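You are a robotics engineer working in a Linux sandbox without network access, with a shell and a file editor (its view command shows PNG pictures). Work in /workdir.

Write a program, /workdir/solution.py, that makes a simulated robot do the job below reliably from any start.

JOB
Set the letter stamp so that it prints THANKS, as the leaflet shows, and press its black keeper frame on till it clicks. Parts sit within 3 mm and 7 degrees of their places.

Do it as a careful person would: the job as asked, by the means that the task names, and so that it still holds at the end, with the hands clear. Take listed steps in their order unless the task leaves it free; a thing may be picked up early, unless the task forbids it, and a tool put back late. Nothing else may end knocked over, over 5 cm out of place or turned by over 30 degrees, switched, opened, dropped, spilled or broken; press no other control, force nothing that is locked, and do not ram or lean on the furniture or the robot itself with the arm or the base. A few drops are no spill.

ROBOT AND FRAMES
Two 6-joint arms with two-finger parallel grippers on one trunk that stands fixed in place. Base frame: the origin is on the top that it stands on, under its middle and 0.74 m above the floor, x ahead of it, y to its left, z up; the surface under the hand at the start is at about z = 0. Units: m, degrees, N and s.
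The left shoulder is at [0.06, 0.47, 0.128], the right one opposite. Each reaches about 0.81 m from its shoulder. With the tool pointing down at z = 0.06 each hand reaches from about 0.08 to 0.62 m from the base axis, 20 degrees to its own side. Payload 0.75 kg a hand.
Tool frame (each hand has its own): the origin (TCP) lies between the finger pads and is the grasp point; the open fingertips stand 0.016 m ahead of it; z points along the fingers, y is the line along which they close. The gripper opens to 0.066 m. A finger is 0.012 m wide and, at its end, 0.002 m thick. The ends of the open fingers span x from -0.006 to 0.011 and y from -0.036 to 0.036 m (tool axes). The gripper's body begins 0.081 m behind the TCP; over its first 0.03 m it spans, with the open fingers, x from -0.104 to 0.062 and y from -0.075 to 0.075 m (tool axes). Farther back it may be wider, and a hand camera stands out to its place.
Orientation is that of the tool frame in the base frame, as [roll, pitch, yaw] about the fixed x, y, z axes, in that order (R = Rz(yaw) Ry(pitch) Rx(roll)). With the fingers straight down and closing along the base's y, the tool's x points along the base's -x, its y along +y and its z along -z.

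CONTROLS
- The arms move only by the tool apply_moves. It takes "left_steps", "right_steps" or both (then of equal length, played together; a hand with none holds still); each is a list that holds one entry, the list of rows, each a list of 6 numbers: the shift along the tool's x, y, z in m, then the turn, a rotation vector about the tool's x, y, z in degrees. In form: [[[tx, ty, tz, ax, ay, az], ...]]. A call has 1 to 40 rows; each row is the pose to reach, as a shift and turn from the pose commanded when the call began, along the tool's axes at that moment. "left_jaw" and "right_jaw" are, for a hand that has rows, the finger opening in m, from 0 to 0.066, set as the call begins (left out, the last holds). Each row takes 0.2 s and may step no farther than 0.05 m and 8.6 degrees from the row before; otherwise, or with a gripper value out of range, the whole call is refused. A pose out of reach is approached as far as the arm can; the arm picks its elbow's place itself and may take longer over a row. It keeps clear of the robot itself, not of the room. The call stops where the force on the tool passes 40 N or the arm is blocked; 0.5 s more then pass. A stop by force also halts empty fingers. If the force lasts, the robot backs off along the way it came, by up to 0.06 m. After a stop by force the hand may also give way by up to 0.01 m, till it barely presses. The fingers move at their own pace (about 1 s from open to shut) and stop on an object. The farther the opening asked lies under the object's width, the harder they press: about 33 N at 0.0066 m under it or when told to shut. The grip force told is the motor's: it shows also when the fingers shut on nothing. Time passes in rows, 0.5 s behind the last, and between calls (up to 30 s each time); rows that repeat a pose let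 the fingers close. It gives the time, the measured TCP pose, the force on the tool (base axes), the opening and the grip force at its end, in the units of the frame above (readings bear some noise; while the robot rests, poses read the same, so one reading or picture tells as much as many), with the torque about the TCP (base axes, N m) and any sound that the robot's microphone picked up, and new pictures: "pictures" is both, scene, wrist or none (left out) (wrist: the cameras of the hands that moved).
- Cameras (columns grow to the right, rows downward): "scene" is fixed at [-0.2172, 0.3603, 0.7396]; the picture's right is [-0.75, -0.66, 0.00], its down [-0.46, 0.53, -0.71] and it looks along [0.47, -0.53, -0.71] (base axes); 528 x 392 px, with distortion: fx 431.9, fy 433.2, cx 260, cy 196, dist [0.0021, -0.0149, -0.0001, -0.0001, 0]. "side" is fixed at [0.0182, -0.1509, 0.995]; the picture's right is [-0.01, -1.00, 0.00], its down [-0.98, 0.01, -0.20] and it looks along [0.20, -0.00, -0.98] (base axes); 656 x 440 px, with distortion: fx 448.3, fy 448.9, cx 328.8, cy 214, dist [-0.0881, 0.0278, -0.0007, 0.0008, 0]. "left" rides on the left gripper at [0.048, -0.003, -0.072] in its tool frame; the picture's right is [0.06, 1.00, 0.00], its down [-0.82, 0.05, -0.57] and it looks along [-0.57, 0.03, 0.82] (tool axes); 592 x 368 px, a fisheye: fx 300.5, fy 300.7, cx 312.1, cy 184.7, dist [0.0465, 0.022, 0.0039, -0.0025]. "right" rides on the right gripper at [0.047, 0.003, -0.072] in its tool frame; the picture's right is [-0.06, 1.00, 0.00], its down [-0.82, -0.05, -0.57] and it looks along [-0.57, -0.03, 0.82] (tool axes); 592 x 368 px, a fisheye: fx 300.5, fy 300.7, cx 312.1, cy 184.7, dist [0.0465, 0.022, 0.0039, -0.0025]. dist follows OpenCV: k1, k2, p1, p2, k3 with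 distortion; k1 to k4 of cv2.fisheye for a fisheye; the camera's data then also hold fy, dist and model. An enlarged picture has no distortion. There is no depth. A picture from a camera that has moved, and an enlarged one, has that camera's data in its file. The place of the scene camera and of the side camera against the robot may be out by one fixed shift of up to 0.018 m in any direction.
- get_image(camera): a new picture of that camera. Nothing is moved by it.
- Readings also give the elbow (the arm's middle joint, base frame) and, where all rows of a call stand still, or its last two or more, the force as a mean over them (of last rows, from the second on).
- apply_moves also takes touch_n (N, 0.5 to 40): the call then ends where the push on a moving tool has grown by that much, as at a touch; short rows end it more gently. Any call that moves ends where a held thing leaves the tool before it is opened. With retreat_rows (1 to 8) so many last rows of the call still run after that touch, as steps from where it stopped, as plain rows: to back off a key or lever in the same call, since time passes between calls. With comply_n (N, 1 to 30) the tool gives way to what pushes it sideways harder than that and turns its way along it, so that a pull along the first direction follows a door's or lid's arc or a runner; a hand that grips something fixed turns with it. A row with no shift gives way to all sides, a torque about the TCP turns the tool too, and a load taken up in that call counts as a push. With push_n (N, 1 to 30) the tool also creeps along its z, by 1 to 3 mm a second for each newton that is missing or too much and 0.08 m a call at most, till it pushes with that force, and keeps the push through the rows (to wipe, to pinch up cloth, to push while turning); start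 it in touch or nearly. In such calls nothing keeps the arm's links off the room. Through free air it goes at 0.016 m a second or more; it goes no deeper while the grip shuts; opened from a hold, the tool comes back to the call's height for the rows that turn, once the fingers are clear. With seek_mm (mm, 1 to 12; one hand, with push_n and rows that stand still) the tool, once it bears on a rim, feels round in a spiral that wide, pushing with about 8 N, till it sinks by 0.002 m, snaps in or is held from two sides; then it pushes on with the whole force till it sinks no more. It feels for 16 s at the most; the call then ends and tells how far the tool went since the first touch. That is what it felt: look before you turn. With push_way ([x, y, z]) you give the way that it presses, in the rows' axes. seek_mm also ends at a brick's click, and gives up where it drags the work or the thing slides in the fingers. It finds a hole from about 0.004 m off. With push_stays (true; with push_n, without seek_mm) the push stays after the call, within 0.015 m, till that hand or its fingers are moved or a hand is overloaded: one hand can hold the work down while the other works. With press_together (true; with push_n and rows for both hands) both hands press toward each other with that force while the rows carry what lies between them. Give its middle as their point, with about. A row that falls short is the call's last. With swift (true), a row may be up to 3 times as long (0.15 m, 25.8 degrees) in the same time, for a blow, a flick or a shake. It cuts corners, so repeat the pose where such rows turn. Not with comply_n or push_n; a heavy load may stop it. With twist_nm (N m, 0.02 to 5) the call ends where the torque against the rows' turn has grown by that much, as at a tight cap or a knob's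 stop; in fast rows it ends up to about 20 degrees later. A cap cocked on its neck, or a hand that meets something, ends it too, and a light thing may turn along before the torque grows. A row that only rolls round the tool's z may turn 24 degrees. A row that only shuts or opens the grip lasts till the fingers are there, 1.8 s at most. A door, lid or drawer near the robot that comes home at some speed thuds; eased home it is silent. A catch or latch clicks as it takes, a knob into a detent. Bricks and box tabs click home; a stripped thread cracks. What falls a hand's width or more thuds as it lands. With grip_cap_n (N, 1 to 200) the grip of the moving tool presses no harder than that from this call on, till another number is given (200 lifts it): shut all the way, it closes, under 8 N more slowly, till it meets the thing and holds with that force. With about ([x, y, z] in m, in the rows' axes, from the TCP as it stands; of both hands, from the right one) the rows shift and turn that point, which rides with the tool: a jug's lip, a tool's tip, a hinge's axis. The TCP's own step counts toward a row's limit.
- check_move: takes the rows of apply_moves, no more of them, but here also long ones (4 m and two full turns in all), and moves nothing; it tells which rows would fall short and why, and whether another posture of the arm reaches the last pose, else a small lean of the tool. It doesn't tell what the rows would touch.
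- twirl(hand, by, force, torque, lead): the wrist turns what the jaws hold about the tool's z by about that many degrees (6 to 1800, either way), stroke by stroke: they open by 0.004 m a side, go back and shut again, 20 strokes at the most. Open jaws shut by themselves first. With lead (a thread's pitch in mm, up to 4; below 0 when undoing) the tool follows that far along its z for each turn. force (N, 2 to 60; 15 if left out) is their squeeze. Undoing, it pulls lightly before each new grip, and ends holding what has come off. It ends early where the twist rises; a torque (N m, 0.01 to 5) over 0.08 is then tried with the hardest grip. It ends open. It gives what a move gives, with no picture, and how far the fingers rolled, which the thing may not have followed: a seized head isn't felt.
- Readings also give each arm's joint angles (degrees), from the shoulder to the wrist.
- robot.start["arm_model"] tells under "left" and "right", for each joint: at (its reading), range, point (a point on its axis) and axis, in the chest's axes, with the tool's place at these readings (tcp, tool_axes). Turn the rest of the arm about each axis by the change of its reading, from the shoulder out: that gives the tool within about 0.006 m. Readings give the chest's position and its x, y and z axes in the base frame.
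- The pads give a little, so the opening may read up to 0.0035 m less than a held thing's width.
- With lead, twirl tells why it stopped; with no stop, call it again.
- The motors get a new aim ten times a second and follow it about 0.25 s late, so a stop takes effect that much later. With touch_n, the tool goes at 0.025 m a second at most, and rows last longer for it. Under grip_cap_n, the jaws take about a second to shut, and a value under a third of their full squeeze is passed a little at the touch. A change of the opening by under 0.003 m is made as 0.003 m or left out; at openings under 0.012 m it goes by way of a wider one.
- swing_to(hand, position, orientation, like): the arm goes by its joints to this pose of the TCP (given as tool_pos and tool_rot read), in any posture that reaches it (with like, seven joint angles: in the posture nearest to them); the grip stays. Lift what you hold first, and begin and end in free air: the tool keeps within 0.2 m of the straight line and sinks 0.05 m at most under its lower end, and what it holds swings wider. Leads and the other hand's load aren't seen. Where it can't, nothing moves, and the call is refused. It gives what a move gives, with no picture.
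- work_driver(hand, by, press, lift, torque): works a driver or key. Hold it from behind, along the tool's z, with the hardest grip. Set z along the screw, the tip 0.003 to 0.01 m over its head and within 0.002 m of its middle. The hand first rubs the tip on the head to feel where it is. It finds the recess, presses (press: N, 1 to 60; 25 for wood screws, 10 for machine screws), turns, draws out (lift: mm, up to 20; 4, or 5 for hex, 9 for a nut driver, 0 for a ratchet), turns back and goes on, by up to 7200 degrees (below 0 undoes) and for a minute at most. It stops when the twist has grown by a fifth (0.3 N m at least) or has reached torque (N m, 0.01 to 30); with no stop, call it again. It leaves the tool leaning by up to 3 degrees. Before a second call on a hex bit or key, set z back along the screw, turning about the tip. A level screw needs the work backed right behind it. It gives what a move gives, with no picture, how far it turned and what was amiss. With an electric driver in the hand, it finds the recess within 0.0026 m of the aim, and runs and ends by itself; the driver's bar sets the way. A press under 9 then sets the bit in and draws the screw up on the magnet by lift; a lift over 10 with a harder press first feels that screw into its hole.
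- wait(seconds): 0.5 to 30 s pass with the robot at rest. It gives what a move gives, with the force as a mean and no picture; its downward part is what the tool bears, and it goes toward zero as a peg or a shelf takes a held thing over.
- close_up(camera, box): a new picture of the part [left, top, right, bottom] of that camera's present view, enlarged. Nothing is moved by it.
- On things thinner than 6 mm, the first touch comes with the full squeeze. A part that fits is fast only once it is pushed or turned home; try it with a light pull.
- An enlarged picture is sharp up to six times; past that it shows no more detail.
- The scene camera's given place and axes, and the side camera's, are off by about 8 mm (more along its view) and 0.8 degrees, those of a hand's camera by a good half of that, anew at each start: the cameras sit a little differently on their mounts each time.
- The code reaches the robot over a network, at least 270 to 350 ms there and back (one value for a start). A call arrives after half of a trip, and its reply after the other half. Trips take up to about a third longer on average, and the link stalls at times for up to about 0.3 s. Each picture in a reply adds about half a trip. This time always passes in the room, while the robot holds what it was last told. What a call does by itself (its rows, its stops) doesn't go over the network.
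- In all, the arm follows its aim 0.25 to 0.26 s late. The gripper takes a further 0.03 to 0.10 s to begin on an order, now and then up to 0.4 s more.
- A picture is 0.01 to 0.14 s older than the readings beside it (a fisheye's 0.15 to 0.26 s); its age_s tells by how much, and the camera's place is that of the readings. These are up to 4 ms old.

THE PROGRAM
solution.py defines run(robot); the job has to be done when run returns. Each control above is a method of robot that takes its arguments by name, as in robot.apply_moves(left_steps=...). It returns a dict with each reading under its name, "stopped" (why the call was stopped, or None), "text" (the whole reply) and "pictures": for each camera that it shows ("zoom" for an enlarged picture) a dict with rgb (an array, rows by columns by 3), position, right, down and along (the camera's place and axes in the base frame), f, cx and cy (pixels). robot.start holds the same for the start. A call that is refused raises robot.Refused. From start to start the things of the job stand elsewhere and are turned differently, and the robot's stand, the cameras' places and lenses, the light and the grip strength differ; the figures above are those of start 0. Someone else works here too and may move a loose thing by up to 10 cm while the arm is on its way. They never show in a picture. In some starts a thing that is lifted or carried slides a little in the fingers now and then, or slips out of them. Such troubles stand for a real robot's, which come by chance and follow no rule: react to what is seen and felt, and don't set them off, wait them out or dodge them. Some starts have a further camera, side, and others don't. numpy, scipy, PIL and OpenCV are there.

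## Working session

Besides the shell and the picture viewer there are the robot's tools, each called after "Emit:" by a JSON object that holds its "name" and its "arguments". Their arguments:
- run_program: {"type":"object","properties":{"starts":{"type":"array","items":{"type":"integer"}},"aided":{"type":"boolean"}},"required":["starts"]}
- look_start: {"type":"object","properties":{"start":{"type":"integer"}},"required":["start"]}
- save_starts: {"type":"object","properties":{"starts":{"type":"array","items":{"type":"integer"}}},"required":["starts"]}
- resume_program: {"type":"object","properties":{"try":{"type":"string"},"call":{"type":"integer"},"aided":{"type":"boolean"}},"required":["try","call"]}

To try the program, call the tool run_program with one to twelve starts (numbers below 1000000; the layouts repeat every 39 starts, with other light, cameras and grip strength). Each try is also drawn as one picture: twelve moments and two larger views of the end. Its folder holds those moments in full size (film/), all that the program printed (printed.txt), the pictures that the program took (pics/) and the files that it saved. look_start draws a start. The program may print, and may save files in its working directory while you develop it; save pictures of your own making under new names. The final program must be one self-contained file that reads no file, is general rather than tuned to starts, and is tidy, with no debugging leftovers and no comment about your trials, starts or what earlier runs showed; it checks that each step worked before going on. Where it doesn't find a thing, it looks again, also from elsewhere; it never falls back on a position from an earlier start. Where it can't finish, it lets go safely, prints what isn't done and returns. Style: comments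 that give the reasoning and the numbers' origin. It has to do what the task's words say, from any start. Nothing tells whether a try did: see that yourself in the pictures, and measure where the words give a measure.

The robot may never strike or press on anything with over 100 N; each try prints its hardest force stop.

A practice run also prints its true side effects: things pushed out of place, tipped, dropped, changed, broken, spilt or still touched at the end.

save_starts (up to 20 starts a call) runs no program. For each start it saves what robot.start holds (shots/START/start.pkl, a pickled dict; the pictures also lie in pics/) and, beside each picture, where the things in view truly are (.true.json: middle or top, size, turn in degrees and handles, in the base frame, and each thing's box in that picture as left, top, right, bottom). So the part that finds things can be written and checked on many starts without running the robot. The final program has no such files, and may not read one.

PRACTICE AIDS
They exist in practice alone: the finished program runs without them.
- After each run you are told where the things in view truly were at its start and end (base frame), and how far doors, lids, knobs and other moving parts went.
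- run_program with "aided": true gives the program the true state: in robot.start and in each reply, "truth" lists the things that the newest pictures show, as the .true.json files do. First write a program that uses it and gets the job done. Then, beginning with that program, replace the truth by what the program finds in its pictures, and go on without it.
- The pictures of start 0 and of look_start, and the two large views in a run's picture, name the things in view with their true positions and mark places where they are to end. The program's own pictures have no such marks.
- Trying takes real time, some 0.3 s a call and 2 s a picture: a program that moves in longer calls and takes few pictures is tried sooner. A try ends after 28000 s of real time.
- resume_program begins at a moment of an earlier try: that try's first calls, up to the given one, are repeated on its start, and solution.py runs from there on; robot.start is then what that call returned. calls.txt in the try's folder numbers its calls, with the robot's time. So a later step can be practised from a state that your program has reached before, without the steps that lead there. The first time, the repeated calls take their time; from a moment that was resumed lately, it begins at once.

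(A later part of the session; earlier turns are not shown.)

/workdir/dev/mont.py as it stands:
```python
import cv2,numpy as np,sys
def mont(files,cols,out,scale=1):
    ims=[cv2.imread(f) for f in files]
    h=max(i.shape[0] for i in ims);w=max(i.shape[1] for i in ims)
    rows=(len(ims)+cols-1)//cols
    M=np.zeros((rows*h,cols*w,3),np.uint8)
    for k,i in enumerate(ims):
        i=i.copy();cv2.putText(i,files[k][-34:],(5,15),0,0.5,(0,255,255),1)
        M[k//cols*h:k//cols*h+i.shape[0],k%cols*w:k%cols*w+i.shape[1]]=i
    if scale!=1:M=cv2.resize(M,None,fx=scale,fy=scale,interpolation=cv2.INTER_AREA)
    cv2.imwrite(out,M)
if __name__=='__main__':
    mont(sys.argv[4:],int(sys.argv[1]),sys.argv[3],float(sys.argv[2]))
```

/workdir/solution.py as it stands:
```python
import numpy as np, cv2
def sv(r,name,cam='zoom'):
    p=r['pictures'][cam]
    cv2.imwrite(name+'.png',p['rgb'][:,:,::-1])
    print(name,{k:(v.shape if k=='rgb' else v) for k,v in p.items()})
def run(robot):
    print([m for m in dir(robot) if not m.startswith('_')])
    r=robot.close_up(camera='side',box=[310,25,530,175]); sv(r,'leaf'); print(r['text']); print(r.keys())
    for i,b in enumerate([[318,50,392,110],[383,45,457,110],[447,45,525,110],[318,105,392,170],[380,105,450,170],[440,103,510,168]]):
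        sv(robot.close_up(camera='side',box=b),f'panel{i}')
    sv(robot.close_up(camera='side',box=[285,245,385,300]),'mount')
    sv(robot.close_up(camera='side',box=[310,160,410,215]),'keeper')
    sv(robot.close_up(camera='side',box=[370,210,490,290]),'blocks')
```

View /workdir/dev/m1.png

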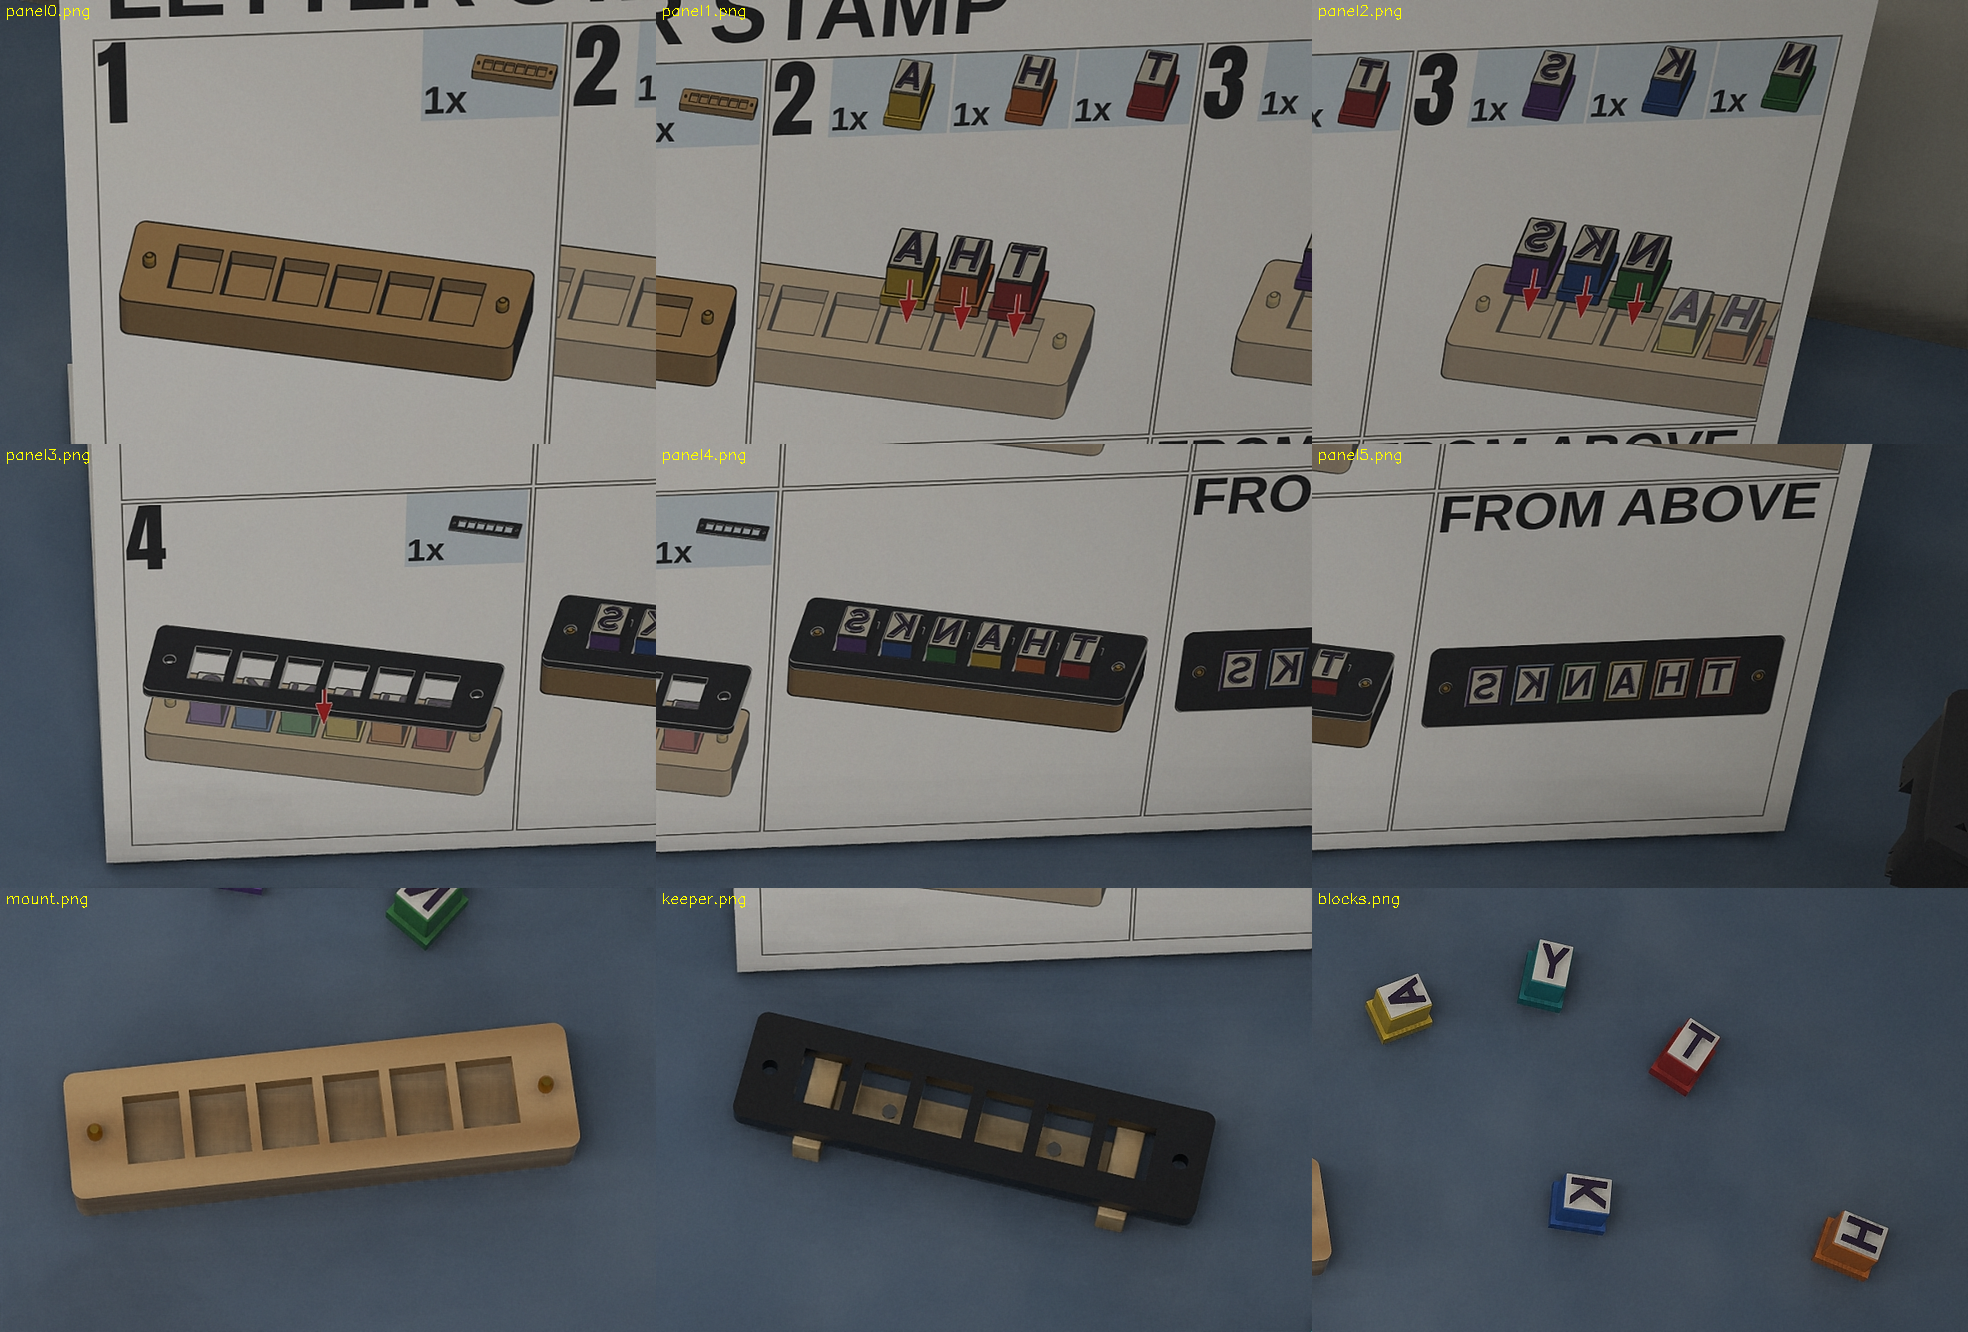

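View /workdir/runs/003_start6/film.png

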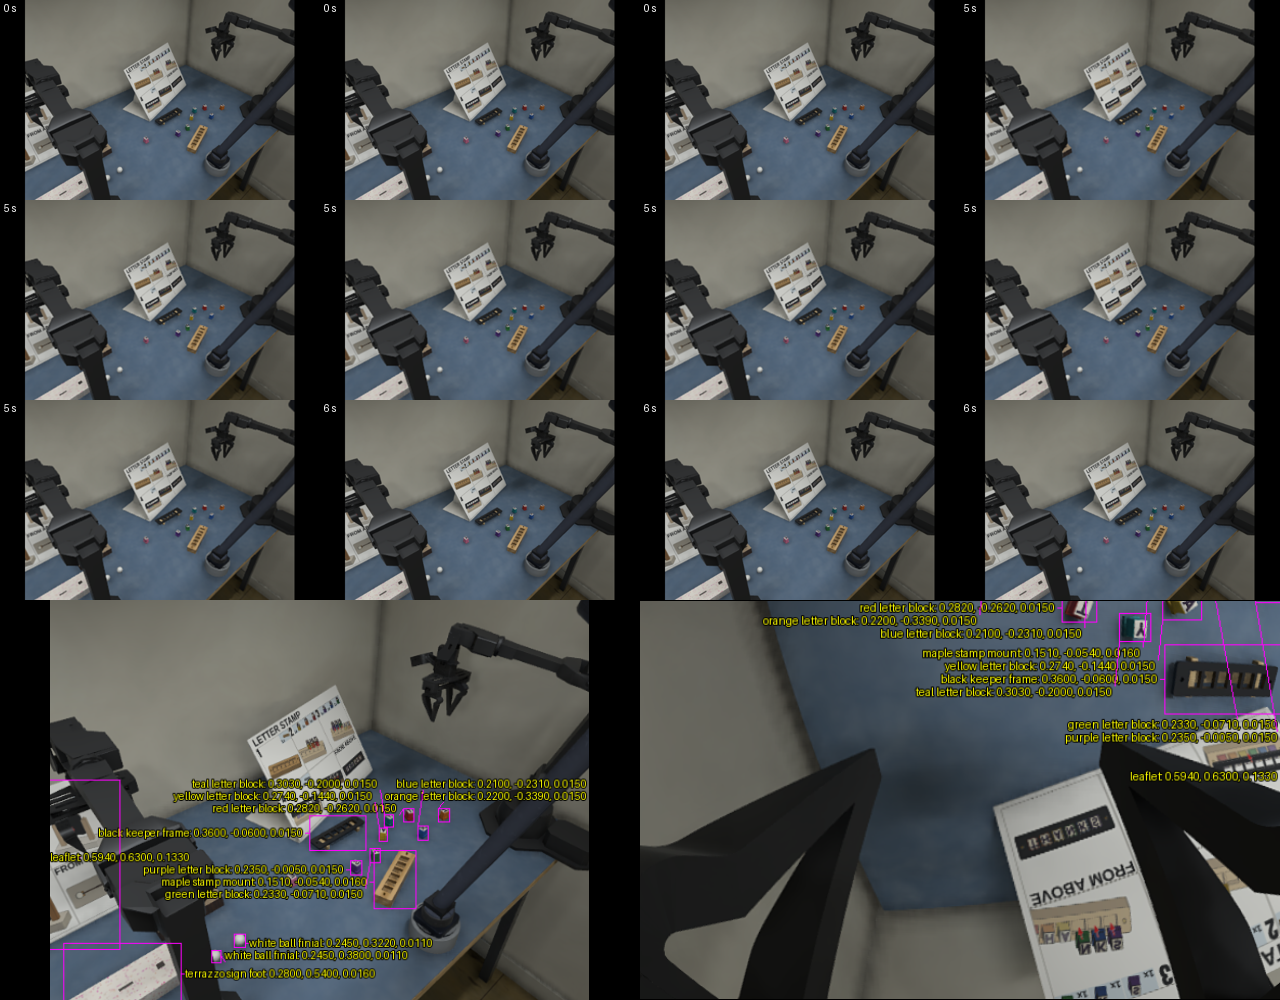

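```bash
cd /workdir; cat > dev/truth.py <<'E'
import json,glob,pickle,numpy as np
def things(s):
    th={}
    for f in sorted(glob.glob(f'/workdir/shots/{s%39}/pics/*.true.json')):
        for t in json.load(open(f))['things']:
            n=t['name']
            if n=='leaflet' and t['centre'][1]>0.4: n='leaflet2'
            th.setdefault(n,t)
    return th
def start(s): return pickle.load(open(f'/workdir/shots/{s}/start.pkl','rb'))
E
cat > dev/reach.py <<'E'
from truth import *
R=np.array([.06,-.47]);L=np.array([.06,.47])
for s in range(39):
    th=things(s);m=th['maple stamp mount'];c=np.array(m['centre'][:2]);a=np.radians(m['yaw']);u=np.array([np.cos(a),np.sin(a)])
    d=lambda p,S:np.linalg.norm(np.array(p[:2])-S)
    e=[c+u*.054,c-u*.054]
    k=th['black keeper frame']
    lf=th.get('leaflet')
    print(s,'M',c,int(m['yaw']),'R%.2f-%.2f L%.2f-%.2f O%.2f'%(min(d(p,R) for p in e),max(d(p,R) for p in e),min(d(p,L) for p in e),max(d(p,L) for p in e),min(d(p,0) for p in e)),'K',k['centre'][:2],int(k['yaw']),'R%.2f L%.2f'%(d(k['centre'],R),d(k['centre'],L)),
      '|',' '.join('%.2f/%.2f/%.2f'%(d(th[n+' letter block']['centre'],R),d(th[n+' letter block']['centre'],L),d(th[n+' letter block']['centre'],0)) if n+' letter block' in th else '-' for n in 'red orange yellow green blue purple'.split()), lf and (lf['centre'][:2],lf['yaw']), 'tilt' if any(t['tilt'] for t in th.values()) else '')
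E
cd dev; python3 reach.py; cut -d'(' -f1 lay.txt | grep -v == | sort | uniq -c
```

```text
0 M [ 0.157 -0.146] -6 R0.33-0.35 L0.61-0.64 O0.17 K [0.36, -0.06] -90 R0.51 L0.61 | 0.72/0.26/0.29 0.29/0.89/0.50 0.69/0.37/0.34 0.54/0.48/0.25 0.32/0.79/0.42 0.47/0.73/0.45 ([0.595, -0.102], -85.0) 
1 M [ 0.153 -0.128] -151 R0.32-0.39 L0.59-0.63 O0.19 K [0.36, -0.06] -90 R0.51 L0.61 | 0.28/0.81/0.42 0.68/0.50/0.43 0.51/0.51/0.26 0.44/0.62/0.32 0.33/0.91/0.54 0.44/0.51/0.13 ([0.573, -0.082], -90.0) 
2 M [ 0.102 -0.283] 136 R0.17-0.22 L0.72-0.79 O0.25 K [0.36, -0.06] -90 R0.51 L0.61 | 0.49/0.52/0.23 0.33/0.75/0.39 0.67/0.45/0.38 0.42/0.63/0.30 0.41/0.58/0.23 0.32/0.63/0.20 None 
3 M [ 0.212 -0.251] -56 R0.25-0.29 L0.69-0.79 O0.27 K [0.36, -0.06] -90 R0.51 L0.61 | 0.62/0.35/0.23 0.52/0.53/0.29 0.61/0.60/0.44 0.54/0.67/0.44 0.32/0.87/0.50 0.56/0.43/0.23 ([0.582, -0.064], -92.0) 
4 M [ 0.174 -0.173] -89 R0.27-0.37 L0.60-0.71 O0.21 K [0.36, -0.06] -90 R0.51 L0.61 | 0.68/0.28/0.26 0.44/0.79/0.49 0.67/0.52/0.42 0.61/0.59/0.43 0.51/0.45/0.17 0.55/0.39/0.12 ([0.598, -0.138], -89.0) 
5 M [0.154 0.076] 48 R0.51-0.60 L0.38-0.44 O0.12 K [0.31, -0.06] -90 R0.48 L0.59 | 0.58/0.36/0.12 0.36/0.60/0.19 0.59/0.43/0.27 0.24/0.78/0.37 0.25/0.70/0.26 0.41/0.59/0.25 ([0.509, -0.049], -77.0) 
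6 M [ 0.151 -0.054] -70 R0.38-0.47 L0.48-0.59 O0.13 K [0.36, -0.06] -90 R0.51 L0.61 | 0.30/0.76/0.38 0.21/0.82/0.40 0.39/0.65/0.31 0.43/0.57/0.24 0.28/0.72/0.31 0.50/0.51/0.24 None 
7 M [ 0.294 -0.044] -93 R0.44-0.54 L0.52-0.61 O0.30 K [0.36, -0.06] -90 R0.51 L0.61 | 0.33/0.75/0.39 0.52/0.68/0.44 0.60/0.48/0.33 0.25/0.83/0.43 0.40/0.57/0.20 0.32/0.65/0.25 None 
8 M [ 0.382 -0.309] -112 R0.32-0.40 L0.81-0.88 O0.48 K [0.355, -0.111] -89 R0.46 L0.65 | 0.66/0.44/0.36 0.45/0.58/0.28 0.45/0.54/0.21 0.30/0.69/0.29 0.36/0.62/0.23 0.56/0.62/0.42 None 
9 M [ 0.126 -0.11 ] -169 R0.35-0.39 L0.58-0.59 O0.14 K [0.36, -0.16] -90 R0.43 L0.70 | 0.31/0.89/0.51 0.50/0.74/0.48 0.51/0.46/0.18 0.39/0.63/0.29 0.30/0.74/0.36 0.30/0.70/0.31 None 
10 M [0.178 0.038] 40 R0.48-0.57 L0.43-0.47 O0.14 K [0.36, -0.06] -90 R0.51 L0.61 | 0.29/0.69/0.29 0.44/0.63/0.33 0.40/0.59/0.23 0.28/0.86/0.47 0.30/0.64/0.18 0.37/0.79/0.45 None 
11 M [0.153 0.007] -7 R0.49-0.49 L0.46-0.49 O0.10 K [0.36, -0.06] -90 R0.51 L0.61 | 0.41/0.66/0.34 0.43/0.73/0.42 0.62/0.39/0.27 0.20/0.74/0.29 0.66/0.36/0.30 0.45/0.58/0.27 ([0.582, -0.137], -85.0) 
12 M [0.205 0.187] -162 R0.65-0.70 L0.31-0.33 O0.23 K [0.31, -0.11] -90 R0.44 L0.63 | 0.27/0.69/0.26 0.30/0.69/0.29 0.33/0.61/0.15 0.36/0.65/0.29 0.44/0.70/0.41 0.33/0.63/0.23 ([0.543, -0.016], -83.0) 
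13 M [ 0.238 -0.145] -83 R0.33-0.42 L0.59-0.69 O0.25 K [0.36, -0.06] -90 R0.51 L0.61 | 0.74/0.42/0.43 0.36/0.86/0.51 0.60/0.51/0.36 0.55/0.45/0.24 0.65/0.35/0.27 0.53/0.43/0.17 ([0.582, 0.007], -81.0) 
14 M [ 0.155 -0.236] -136 R0.20-0.30 L0.68-0.75 O0.28 K [0.362, -0.06] -89 R0.51 L0.61 | 0.53/0.65/0.42 0.41/0.81/0.49 0.54/0.40/0.11 0.42/0.54/0.17 0.50/0.56/0.31 0.46/0.55/0.25 None 
15 M [ 0.281 -0.032] -95 R0.44-0.54 L0.50-0.60 O0.29 K [0.36, -0.06] -90 R0.51 L0.61 | 0.51/0.45/0.15 0.36/0.60/0.21 0.31/0.65/0.24 0.27/0.67/0.20 0.28/0.71/0.30 0.76/0.36/0.42 ([0.524, -0.115], -87.0) 
16 M [0.145 0.053] -7 R0.53-0.53 L0.41-0.45 O0.11 K [0.36, -0.06] -90 R0.51 L0.61 | 0.65/0.38/0.29 0.31/0.86/0.49 0.58/0.47/0.31 0.37/0.75/0.41 0.32/0.72/0.34 0.48/0.56/0.28 ([0.571, -0.142], -89.0) 
17 M [0.138 0.215] 163 R0.68-0.70 L0.24-0.30 O0.25 K [0.36, -0.06] -90 R0.51 L0.61 | 0.50/0.70/0.44 0.42/0.81/0.49 0.57/0.37/0.13 0.34/0.66/0.28 0.46/0.75/0.46 0.58/0.63/0.44 ([0.578, -0.013], -90.0) 
18 M [ 0.117 -0.286] -159 R0.16-0.23 L0.74-0.78 O0.31 K [0.36, -0.16] -90 R0.43 L0.70 | 0.46/0.56/0.26 0.27/0.86/0.47 0.52/0.53/0.29 0.38/0.57/0.16 0.32/0.74/0.37 0.36/0.64/0.26 None 
19 M [ 0.155 -0.116] -140 R0.32-0.41 L0.57-0.62 O0.19 K [0.36, -0.11] -90 R0.47 L0.65 | 0.66/0.53/0.43 0.25/0.70/0.26 0.42/0.63/0.32 0.24/0.74/0.32 0.24/0.90/0.49 0.47/0.59/0.30 None 
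20 M [ 0.244 -0.022] -97 R0.43-0.54 L0.48-0.57 O0.25 K [0.36, -0.06] -90 R0.51 L0.61 | 0.40/0.65/0.32 0.35/0.63/0.25 0.74/0.23/0.30 0.32/0.72/0.34 0.45/0.76/0.47 0.42/0.74/0.43 ([0.565, -0.03], -90.0) 
21 M [0.17  0.043] 8 R0.51-0.55 L0.44-0.45 O0.12 K [0.31, -0.06] -90 R0.48 L0.59 | 0.64/0.32/0.22 0.23/0.75/0.32 0.64/0.35/0.26 0.18/0.78/0.33 0.42/0.52/0.11 0.43/0.70/0.39 ([0.557, -0.122], -89.0) 
22 M [ 0.114 -0.026] 69 R0.40-0.50 L0.45-0.55 O0.12 K [0.36, -0.16] -90 R0.43 L0.70 | 0.31/0.74/0.35 0.28/0.89/0.50 0.35/0.64/0.26 0.46/0.61/0.32 0.24/0.73/0.30 0.49/0.53/0.25 None 
23 M [ 0.139 -0.147] -63 R0.29-0.38 L0.57-0.67 O0.15 K [0.36, -0.06] -90 R0.51 L0.61 | 0.63/0.37/0.26 0.29/0.81/0.43 0.61/0.35/0.20 0.41/0.84/0.51 0.49/0.48/0.17 0.49/0.56/0.29 None 
24 M [ 0.197 -0.072] 4 R0.40-0.44 L0.55-0.57 O0.16 K [0.36, -0.06] -90 R0.51 L0.61 | 0.51/0.43/0.08 0.64/0.57/0.44 0.73/0.29/0.33 0.40/0.66/0.33 0.37/0.79/0.45 0.34/0.68/0.30 ([0.583, 0.025], -94.0) 
25 M [ 0.246 -0.033] 89 R0.43-0.53 L0.49-0.59 O0.25 K [0.355, -0.061] -91 R0.50 L0.61 | 0.71/0.26/0.28 0.27/0.67/0.23 0.38/0.60/0.22 0.28/0.78/0.38 0.14/0.85/0.40 0.66/0.36/0.29 ([0.53, -0.155], -89.0) 
26 M [0.119 0.048] 72 R0.47-0.57 L0.38-0.48 O0.10 K [0.36, -0.06] -90 R0.51 L0.61 | 0.67/0.30/0.26 0.50/0.56/0.30 0.49/0.50/0.21 0.58/0.59/0.41 0.64/0.54/0.42 0.61/0.38/0.23 ([0.591, 0.056], -94.0) 
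27 M [ 0.119 -0.192] -127 R0.24-0.33 L0.63-0.71 O0.21 K [0.36, -0.16] -90 R0.43 L0.70 | 0.52/0.74/0.50 0.55/0.64/0.42 0.53/0.41/0.12 0.40/0.61/0.28 0.34/0.81/0.45 0.34/0.73/0.37 None 
28 M [ 0.221 -0.036] 49 R0.41-0.51 L0.51-0.56 O0.20 K [0.36, -0.06] -90 R0.51 L0.61 | 0.59/0.48/0.33 0.50/0.71/0.45 0.65/0.46/0.36 0.39/0.73/0.40 0.63/0.56/0.42 0.33/0.64/0.24 ([0.601, -0.096], -84.0) 
29 M [ 0.168 -0.256] -24 R0.24-0.25 L0.71-0.76 O0.26 K [0.36, -0.06] -90 R0.51 L0.61 | 0.51/0.49/0.22 0.43/0.73/0.42 0.46/0.59/0.31 0.60/0.66/0.48 0.44/0.52/0.17 0.45/0.55/0.24 None 
30 M [ 0.38  -0.189] -96 R0.39-0.47 L0.69-0.78 O0.41 K [0.31, -0.16] -90 R0.40 L0.68 | 0.40/0.54/0.09 0.40/0.62/0.28 0.33/0.66/0.27 0.40/0.56/0.19 0.24/0.74/0.31 0.52/0.53/0.29 ([0.532, -0.119], -91.0) 
31 M [ 0.165 -0.06 ] 7 R0.41-0.45 L0.54-0.55 O0.13 K [0.31, -0.06] -90 R0.48 L0.59 | 0.72/0.33/0.35 0.29/0.70/0.29 0.56/0.41/0.20 0.47/0.65/0.38 0.39/0.78/0.45 0.58/0.56/0.38 ([0.543, -0.15], -88.0) 
32 M [0.227 0.013] 29 R0.47-0.55 L0.48-0.50 O0.18 K [0.36, -0.06] -90 R0.51 L0.61 | 0.60/0.35/0.16 0.61/0.59/0.43 0.67/0.35/0.30 0.43/0.78/0.47 0.42/0.62/0.30 0.34/0.66/0.27 ([0.594, -0.109], -95.0) 
33 M [ 0.241 -0.005] 65 R0.45-0.55 L0.47-0.55 O0.22 K [0.36, -0.06] -90 R0.51 L0.61 | 0.25/0.71/0.28 0.34/0.77/0.41 0.68/0.27/0.24 0.41/0.55/0.17 0.31/0.73/0.35 0.54/0.65/0.43 ([0.585, -0.123], -92.0) 
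34 M [ 0.103 -0.108] -99 R0.31-0.42 L0.53-0.63 O0.12 K [0.31, -0.11] -90 R0.44 L0.63 | 0.38/0.62/0.26 0.44/0.56/0.24 0.54/0.50/0.29 0.24/0.85/0.45 0.16/0.79/0.34 0.61/0.46/0.32 None 
35 M [0.159 0.169] 86 R0.59-0.70 L0.27-0.37 O0.19 K [0.31, -0.06] -90 R0.48 L0.59 | 0.36/0.58/0.16 0.34/0.64/0.24 0.59/0.42/0.26 0.42/0.53/0.13 0.20/0.87/0.45 0.46/0.68/0.40 ([0.547, -0.024], -87.0) 
36 M [ 0.157 -0.313] -7 R0.17-0.21 L0.78-0.80 O0.32 K [0.36, -0.06] -90 R0.51 L0.61 | 0.55/0.41/0.16 0.53/0.74/0.49 0.73/0.27/0.33 0.33/0.69/0.30 0.53/0.51/0.28 0.65/0.35/0.27 None 
37 M [0.192 0.032] -162 R0.49-0.55 L0.46-0.46 O0.14 K [0.36, -0.06] -90 R0.51 L0.61 | 0.78/0.34/0.42 0.41/0.71/0.40 0.43/0.60/0.29 0.40/0.79/0.46 0.25/0.80/0.40 0.31/0.71/0.32 None 
38 M [ 0.175 -0.247] 9 R0.22-0.29 L0.73-0.73 O0.28 K [0.36, -0.11] -90 R0.47 L0.65 | 0.37/0.58/0.19 0.37/0.68/0.34 0.61/0.56/0.42 0.38/0.84/0.50 0.53/0.72/0.48 0.43/0.56/0.22 None 
     39      black keeper frame 
     39      blue letter block 
     39      green letter block 
     35      grooved post 
     41      leaflet 
     39      maple stamp mount 
     39      orange letter block 
     23      pink letter block 
     39      purple letter block 
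     39      red letter block 
     38      teal letter block 
     21      terrazzo sign foot 
     39      treats chalkboard 
     77      white ball finial 
     39      yellow letter block 
```

```bash
cd /workdir; cat > dev/base.py <<'E'
import numpy as np, cv2, pickle, time
from scipy.spatial.transform import Rotation as Rot
def rpy(a): return Rot.from_euler('xyz',a,degrees=True).as_matrix()
def down(yaw,pitch=0):
    # camera looks toward azimuth yaw
    return Rot.from_euler('z',yaw,degrees=True).as_matrix()@Rot.from_euler('y',pitch,degrees=True).as_matrix()@np.diag([-1.,1,-1])
class Arm:
    def __init__(s,robot,hand):
        s.r=robot;s.h=hand;s.upd(robot.start);s.cp=s.p.copy();s.cR=s.R.copy()
    def upd(s,r):
        s.last=r
        s.p=np.array(r[s.h+'_tool_pos']);s.R=rpy(r[s.h+'_tool_rot']);s.F=np.array(r[s.h+'_ft_force']);s.q=r[s.h+'_joint angles'];s.w=r[s.h+'_width']
    def swing(s,p,R):
        r=s.r.swing_to(hand=s.h,position=list(map(float,p)),orientation=Rot.from_matrix(R).as_euler('xyz',degrees=True).tolist())
        s.upd(r);s.cp=np.array(p,float);s.cR=R.copy();return r
    def go(s,p,R=None,step=0.03,astep=7,hold=1,jaw=None,**kw):
        R=s.cR if R is None else R
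        d=s.cR.T@(np.array(p)-s.cp);w=Rot.from_matrix(s.cR.T@R).as_rotvec(degrees=True)
        n=int(max(1,np.ceil(np.linalg.norm(d)/step),np.ceil(np.linalg.norm(w)/astep)))
        rows=[list(np.r_[d,w]*min(k+1,n)/n) for k in range(n+hold)]
        a={s.h+'_steps':[[list(map(float,x)) for x in rows]]}
        if jaw is not None:a[s.h+'_jaw']=jaw
        r=s.r.apply_moves(**a,**kw);s.upd(r);s.cp=np.array(p,float);s.cR=R.copy();return r
    def err(s):
        return np.round((s.p-s.cp)*1e3,1),np.round(Rot.from_matrix(s.R@s.cR.T).as_rotvec(degrees=True),1)
LOG=[]
def rec(tag,arm,r,cam=None):
    p=r['pictures'][cam or (arm.h if arm.h in r['pictures'] else 'zoom')]
    LOG.append(dict(tag=tag,pic=p,p=arm.p.copy(),R=arm.R.copy(),q=arm.q,w=arm.w,F=arm.F,cp=arm.cp.copy(),cR=arm.cR.copy(),truth=r.get('truth'),hand=arm.h))
    pickle.dump(LOG,open('log.pkl','wb'))
E
cat > dev/e1.py <<'E'
def run(robot):
    A=Arm(robot,'right')
    def shot(tag,zooms=()):
        rec(tag,A,robot.get_image(camera='right'))
        print(tag,A.err(),A.q)
        for b in zooms: rec(tag+'z',A,robot.close_up(camera='right',box=b))
    m=np.array([0.151,-0.054,0]);
    r=A.swing(m+[0,0,.14],down(110));print(r['text'])
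    shot('m14')
    r=A.go(m+[0,0,.075]);print(r['text'])
    shot('m7',[[162,0,462,186],[212,60,412,184],[262,100,362,162]])
    A.go(m+[0,0,.12]);A.go(m+[0.01,0,.12],down(20))
    shot('m12',[[112,0,512,248],[212,60,412,184]])
    b=np.array([0.282,-0.262,0])
    A.go(b+[0,0,.12],down(-112+180))
    A.go(b+[0,0,.07]);shot('b7',[[212,60,412,184],[262,90,362,152]])
    k=np.array([.36,-.06,0])
    A.go(b+[0,0,.12]);A.go(k+[0,0,.12],down(90));shot('k12',[[162,0,462,186]])
    A.go(k+[0,0,.06]);shot('k6',[[162,0,462,186]])
    A.go(k+[0,0,.12],jaw=0.0,hold=5);shot('shut',[[262,154,362,216]]);print(A.last['text'])
E
cat dev/base.py dev/e1.py > solution.py
```

```text
(no output)
```

Emit:
{"name": "run_program", "arguments": {"starts": [6]}}

```text
start 6: the program ran to its end; ended at 30 s after 27 calls; force stops 0; side effects: none; picture: runs/004_start6/film.png
truly, at the start (base frame, m): maple stamp mount middle [0.151, -0.054, 0.016], turned -70.0 degrees; red letter block middle [0.282, -0.262, 0.015], turned -112.0 degrees; orange letter block middle [0.22, -0.339, 0.015], turned -10.0 degrees; yellow letter block middle [0.274, -0.144, 0.015], turned 35.0 degrees; green letter block middle [0.233, -0.071, 0.015], turned 62.0 degrees; blue letter block middle [0.21, -0.231, 0.015], turned 6.0 degrees; purple letter block middle [0.235, -0.005, 0.015], turned -85.0 degrees; black keeper frame middle [0.36, -0.06, 0.015], turned -90.0 degrees; treats chalkboard middle [0.375, 0.37, 0.072], turned -90.0 degrees; terrazzo sign foot middle [0.28, 0.54, 0.016], turned -90.0 degrees; leaflet middle [0.594, 0.63, 0.133], turned -90.0 degrees; white ball finial middle [0.245, 0.38, 0.011], turned -90.0 degrees; teal letter block middle [0.303, -0.2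, 0.015], turned -90.0 degrees; grooved post middle [0.317, 0.725, 0.08], turned 0.0 degrees; white ball finial middle [0.245, 0.322, 0.011], turned -90.0 degrees; grooved post middle [0.253, 0.725, 0.08], turned 0.0 degrees
truly, at the end (base frame, m): maple stamp mount middle [0.122, 0.025, 0.016], turned -70.0 degrees; red letter block middle [0.282, -0.262, 0.015], turned -112.0 degrees; orange letter block middle [0.22, -0.339, 0.015], turned -10.0 degrees; yellow letter block middle [0.274, -0.144, 0.015], turned 35.0 degrees; green letter block middle [0.233, -0.071, 0.015], turned 62.0 degrees; blue letter block middle [0.21, -0.231, 0.015], turned 6.0 degrees; purple letter block middle [0.235, -0.005, 0.015], turned -85.0 degrees; black keeper frame middle [0.36, -0.06, 0.015], turned -90.0 degrees; teal letter block middle [0.303, -0.2, 0.015], turned -90.0 degrees; leaflet middle [0.553, -0.137, 0.133], turned -73.0 degrees; pink letter block middle [0.303, 0.14, 0.015], turned -90.0 degrees; treats chalkboard middle [0.375, 0.37, 0.072], turned -90.0 degrees; terrazzo sign foot middle [0.28, 0.54, 0.016], turned -90.0 degrees; leaflet middle [0.594, 0.63, 0.133], turned -90.0 degrees; white ball finial middle [0.245, 0.38, 0.011], turned -90.0 degrees; grooved post middle [0.317, 0.725, 0.08], turned 0.0 degrees
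e: 0.1
right_joint angles: [77.6, 14.7, 0.0, 89.1, -0.1, 77.7, -31.9]
right_elbow: [0.0891, -0.339, 0.403]
chest position: [-0.0001, 0.0001, 0.128]
chest axes: [[1.0, 0.0, 0.0], [0.0, 1.0, 0.0], [0.0, 0.0, 1.0]]
m14 (array([-0.3, -5.7, -7.9]), array([-1.5,  0.2, -0.6])) [77.6, 14.7, 0.0, 89.1, -0.1, 77.7, -31.9]
clock: 4.3
left_tool_pos: [0.3962, 0.4686, 0.2745]
left_tool_rot: [-179.9, -1.1, 179.8]
left_ft_force: [0.4, -0.3, 0.3]
left_torque: [0.06, -0.03, 0.06]
left_width: 0.066
left_grip_force: 0.1
left_joint angles: [0.2, -3.1, 0.0, 84.8, 0.1, 99.5, -0.1]
left_elbow: [0.1031, 0.4701, 0.4309]
right_tool_pos: [0.1517, -0.0552, 0.0722]
right_tool_rot: [179.9, -0.4, -70.5]
right_ft_force: [1.2, 1.2, 3.8]
right_torque: [-0.1, 0.07, -0.11]
right_width: 0.066
right_grip_force: 0.0
right_joint angles: [77.6, 18.6, 0.0, 95.3, -0.2, 66.6, -31.9]
right_elbow: [0.0931, -0.3221, 0.3942]
right joints allow a turn about the tool's z of: [200.0, -140.0]
chest position: [-0.0001, 0.0001, 0.128]
chest axes: [[1.0, 0.0, 0.0], [0.0, 1.0, 0.0], [0.0, 0.0, 1.0]]
m7 (array([ 0.7, -1.2, -2.8]), array([-0.4, -0. , -0.5])) [77.6, 18.6, 0.0, 95.3, -0.2, 66.6, -31.9]
m12 (array([ -3.7,  -4.2, -13.2]), array([-2. ,  0.5,  0.8])) [76.7, 17.0, 0.0, 90.7, 0.1, 74.5, 55.8]
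b7 (array([-1.9,  0.3, -2.5]), array([-0.3,  0.3, -0.2])) [43.4, -1.4, 0.0, 124.1, 0.0, 57.8, -24.4]
k12 (array([ -0.8,  -4.5, -10. ]), array([-1.4,  1. , -0.7])) [53.6, 32.7, 0.0, 64.7, 0.0, 84.3, -35.7]
k6 (array([ 0.8, -2. , -3.2]), array([-0.8,  0.5, -0.6])) [53.6, 35.2, 0.0, 70.7, -0.1, 75.0, -35.8]
shut (array([ -0.9,  -5.3, -21.8]), array([-2.4,  1.5, -0.6])) [53.6, 33.8, 0.0, 65.0, -0.2, 83.9, -35.8]
clock: 29.2
left_tool_pos: [0.3961, 0.4688, 0.2745]
left_tool_rot: [-179.8, -1.1, 179.8]
left_ft_force: [-0.1, 0.1, 0.0]
left_mean force: [-0.04, 0.01, 0.0]
left_torque: [0.03, -0.03, 0.04]
left_width: 0.066
left_grip_force: 0.0
left_joint angles: [0.1, -3.1, 0.0, 84.8, 0.2, 99.5, -0.1]
left_elbow: [0.1031, 0.4701, 0.4309]
right_tool_pos: [0.3591, -0.0653, 0.0982]
right_tool_rot: [178.5, -2.4, -90.6]
right_ft_force: [-0.1, -0.5, -6.0]
right_mean force: [0.12, -0.43, -5.35]
right_torque: [0.09, -0.01, -0.09]
right_width: 0.0
right_grip_force: 24.5
right_joint angles: [53.6, 33.8, 0.0, 65.0, -0.2, 83.9, -35.8]
right_elbow: [0.188, -0.2961, 0.3439]
right joints allow a turn about the tool's z of: [210.0, -130.0]
chest position: [-0.0001, 0.0001, 0.128]
chest axes: [[1.0, 0.0, 0.0], [0.0, 1.0, 0.0], [0.0, 0.0, 1.0]]
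```

```bash
cd /workdir/runs/004_start6; ls pics | grep png | tr '\n' ' '; python3 ../../dev/mont.py 3 1 ../../dev/m1.png $(ls pics/*.png | grep -v 000_)
```

```text
000_left.png 000_right.png 000_scene.png 000_side.png 002_right.png 004_right.png 005_zoom.png 007_zoom.png 008_zoom.png 012_right.png 013_zoom.png 014_zoom.png 018_right.png 019_zoom.png 020_zoom.png 024_right.png 025_zoom.png 027_right.png 028_zoom.png 031_right.png 032_zoom.png 
```

View /workdir/dev/m1.png

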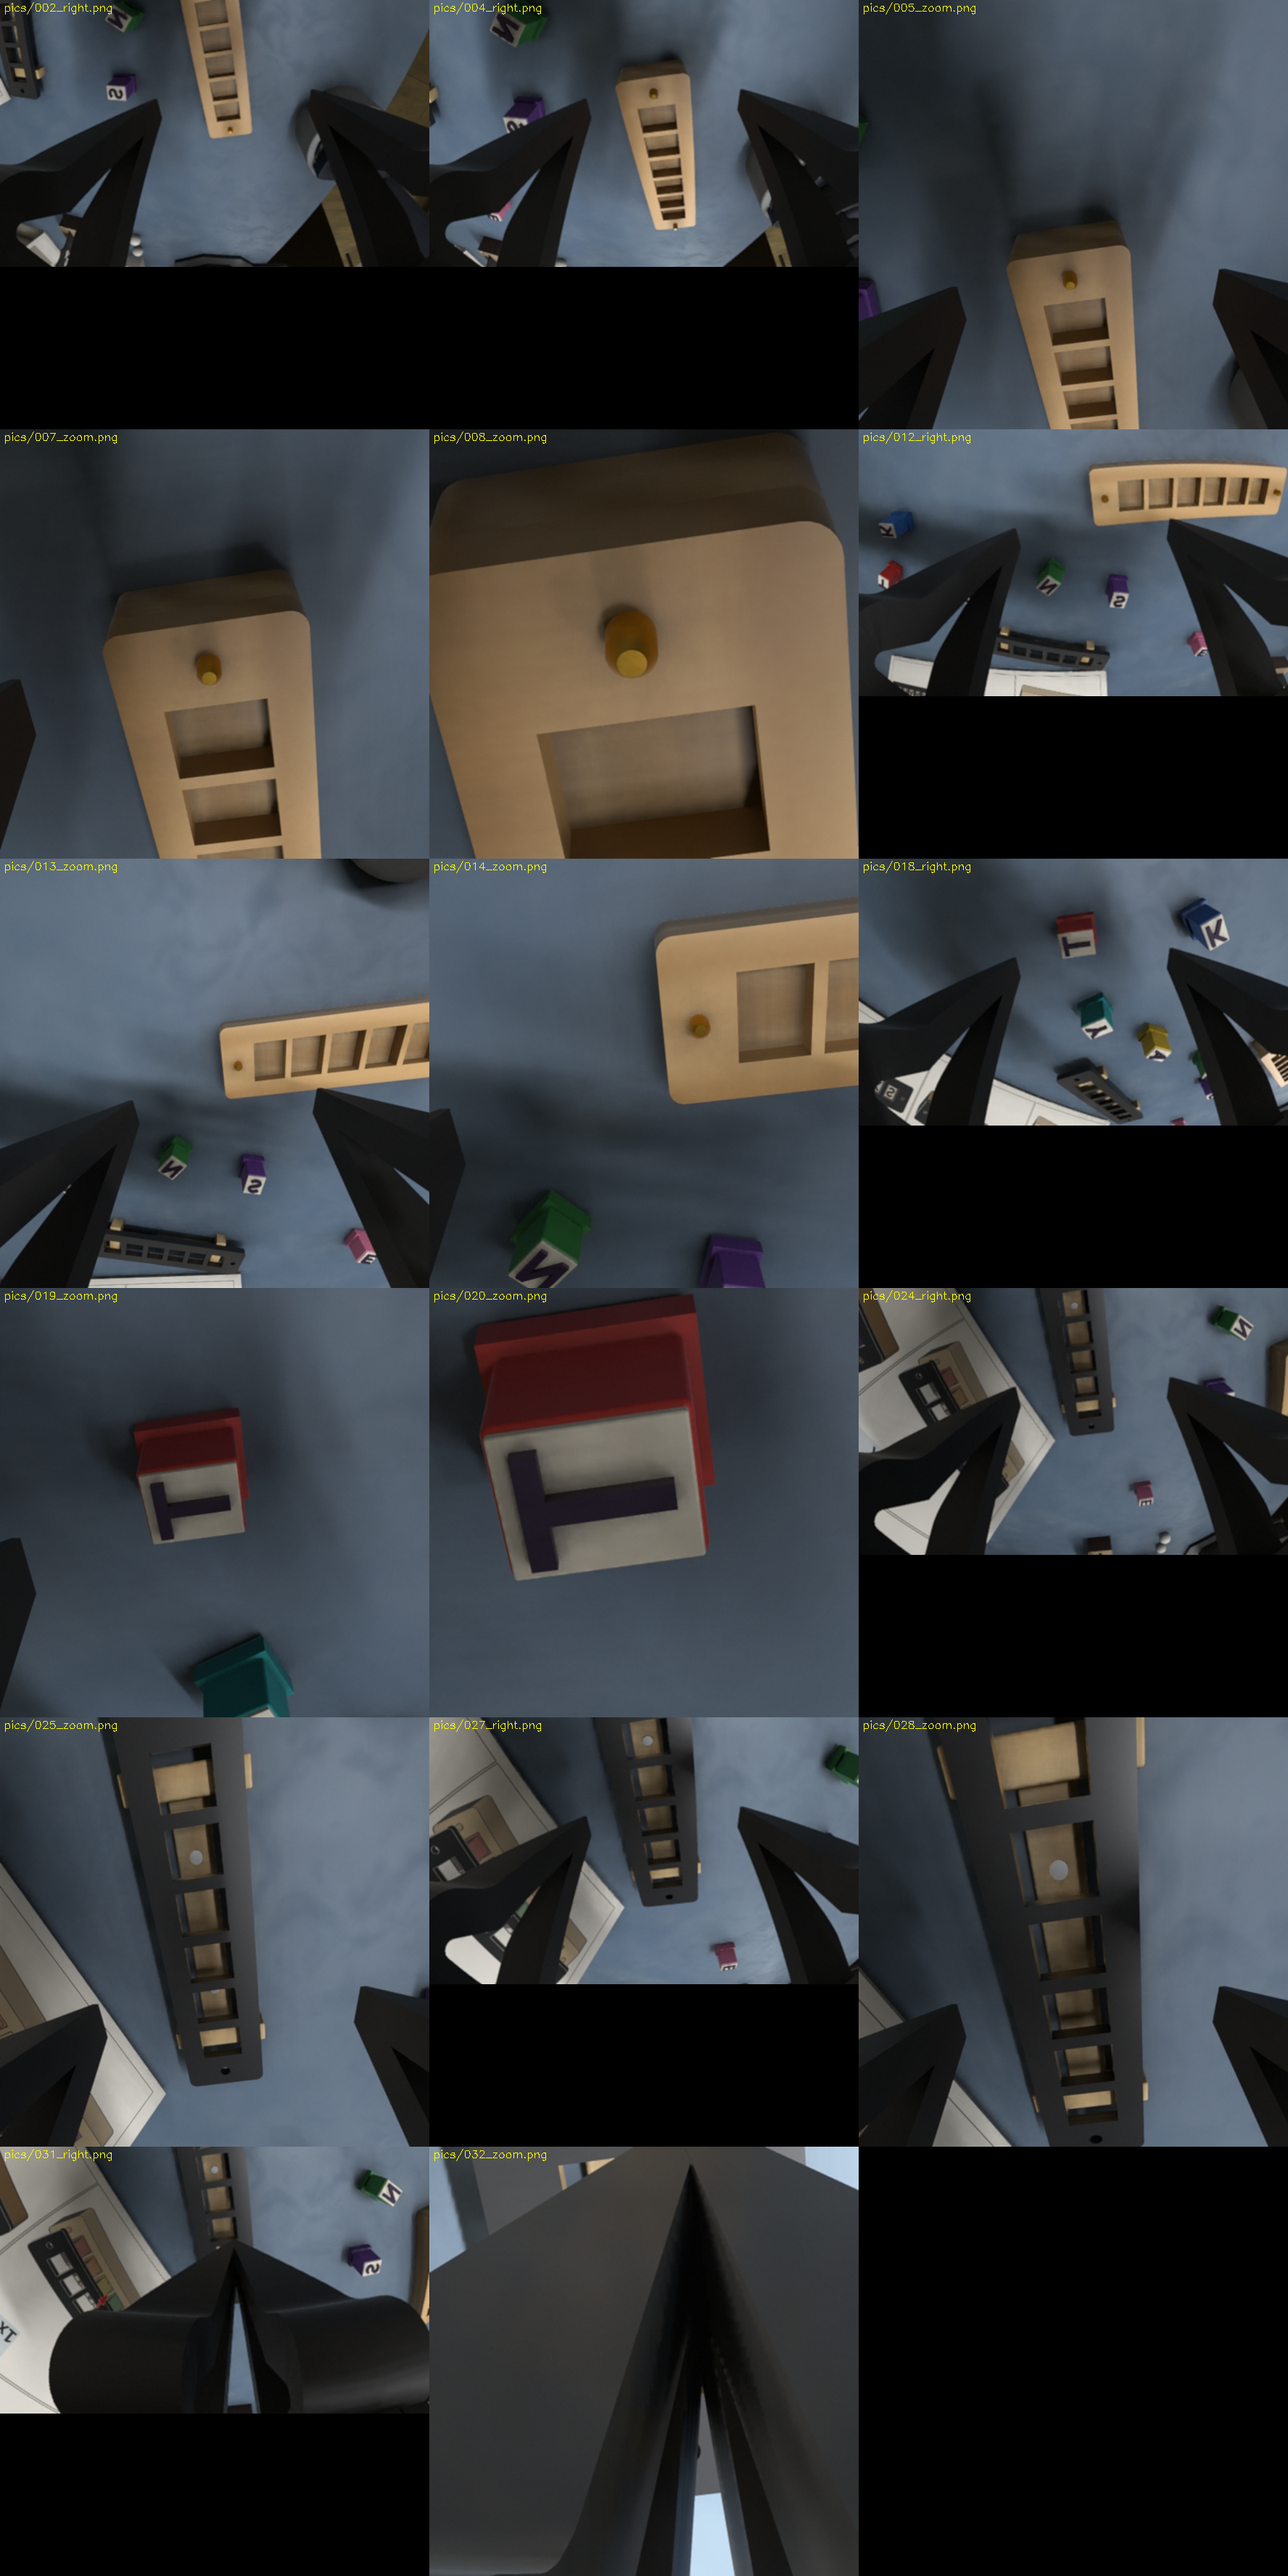

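```bash
cd /workdir; cat > dev/e2.py <<'E'
def proj(pic,P):
    c=(np.asarray(P)-pic['position'])@np.array([pic['right'],pic['down'],pic['along']]).T
    r=np.hypot(c[0],c[1]);t=np.arctan2(r,c[2]);k=pic['dist']
    td=t*(1+k[0]*t**2+k[1]*t**4+k[2]*t**6+k[3]*t**8)
    return np.array([pic['cx']+pic['f']*td*c[0]/r,pic['cy']+pic['fy']*td*c[1]/r])
def run(robot):
    A=Arm(robot,'right')
    T={t['name'].split()[0]:t for t in robot.start['truth']}
    def shot(tag,P=None,sizes=()):
        r=robot.get_image(camera='right');rec(tag,A,r)
        for t in r['truth']:T[t['name'].split()[0]]=t
        for h in sizes:
            u=proj(r['pictures']['right'],P)
            b=[max(0,u[0]-h),max(0,u[1]-h),min(592,u[0]+h),min(368,u[1]+h)]
            rec(tag+'z',A,robot.close_up(camera='right',box=[int(x) for x in b]))
    def look(P,yaw,dist,el):
        # camera axis through P, el = angle from vertical
        R=down(yaw,35-el);ax=R@np.array([-.57,-.03,.82]);c=np.array(P)-ax*dist
        p=c-R@np.array([.047,.003,-.072])+R@np.array([.012,0,0])*0
        return p,R
    m=np.array(T['maple']['centre']);my=T['maple']['yaw']
    A.swing(m+[0,0,.14],down(30));shot('m0')
    A.go(m+[0,0,.1]);shot('m1');m=np.array(T['maple']['centre'])
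    for k,(yaw,el,d) in enumerate([(my+90,10,.2),(my+90,40,.2),(my+135,35,.2),(my+180,30,.2)]):
        p,R=look(m,yaw,d,el);A.go(p+[0,0,.02],R);A.go(p);shot(f'mount{k}',m,[130])
    for n in ['yellow','red']:
      b=np.array(T[n]['centre']);by=T[n]['yaw']
      by=(by+45)%90-45
      for k,(yaw,el,d) in enumerate([(by,35,.15),(by+45,50,.17),(by+90,55,.17),(by+60,5,.16)]):
        p,R=look(b,yaw,d,el);A.go(p+[0,0,.04],R);A.go(p);shot(f'{n}{k}',b,[60])
    b=np.array(T['black']['centre'])
    for k,(yaw,el,d) in enumerate([(0,8,.2),(0,50,.2),(45,35,.2),(90,35,.2)]):
        p,R=look(b,yaw,d,el);A.go(p+[0,0,.04],R);A.go(p);shot(f'keeper{k}',b,[130])
    # friction
    A.go([.22,-.1,.12],down(30))
    D=[]
    for ax in range(3):
        c=A.cp.copy()
        for v in list(range(2,21,2))+list(range(18,-21,-2))+list(range(-18,1,2)):
            p=c.copy();p[ax]+=v*1e-3;A.go(p,hold=0);D.append((A.cp.copy(),A.cR.copy(),A.p.copy(),A.R.copy(),A.q,A.F.copy()))
    for ax in range(3):
        c=A.cR.copy()
        for v in list(np.arange(.5,3.1,.5))+list(np.arange(2.5,-3.1,-.5))+list(np.arange(-2.5,.1,.5)):
            A.go(A.cp,Rot.from_rotvec(np.eye(3)[ax]*v,degrees=True).as_matrix()@c,hold=0);D.append((A.cp.copy(),A.cR.copy(),A.p.copy(),A.R.copy(),A.q,A.F.copy()))
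    pickle.dump(D,open('fric.pkl','wb'))
E
cat dev/base.py dev/e2.py > solution.py
```

```text
(no output)
```

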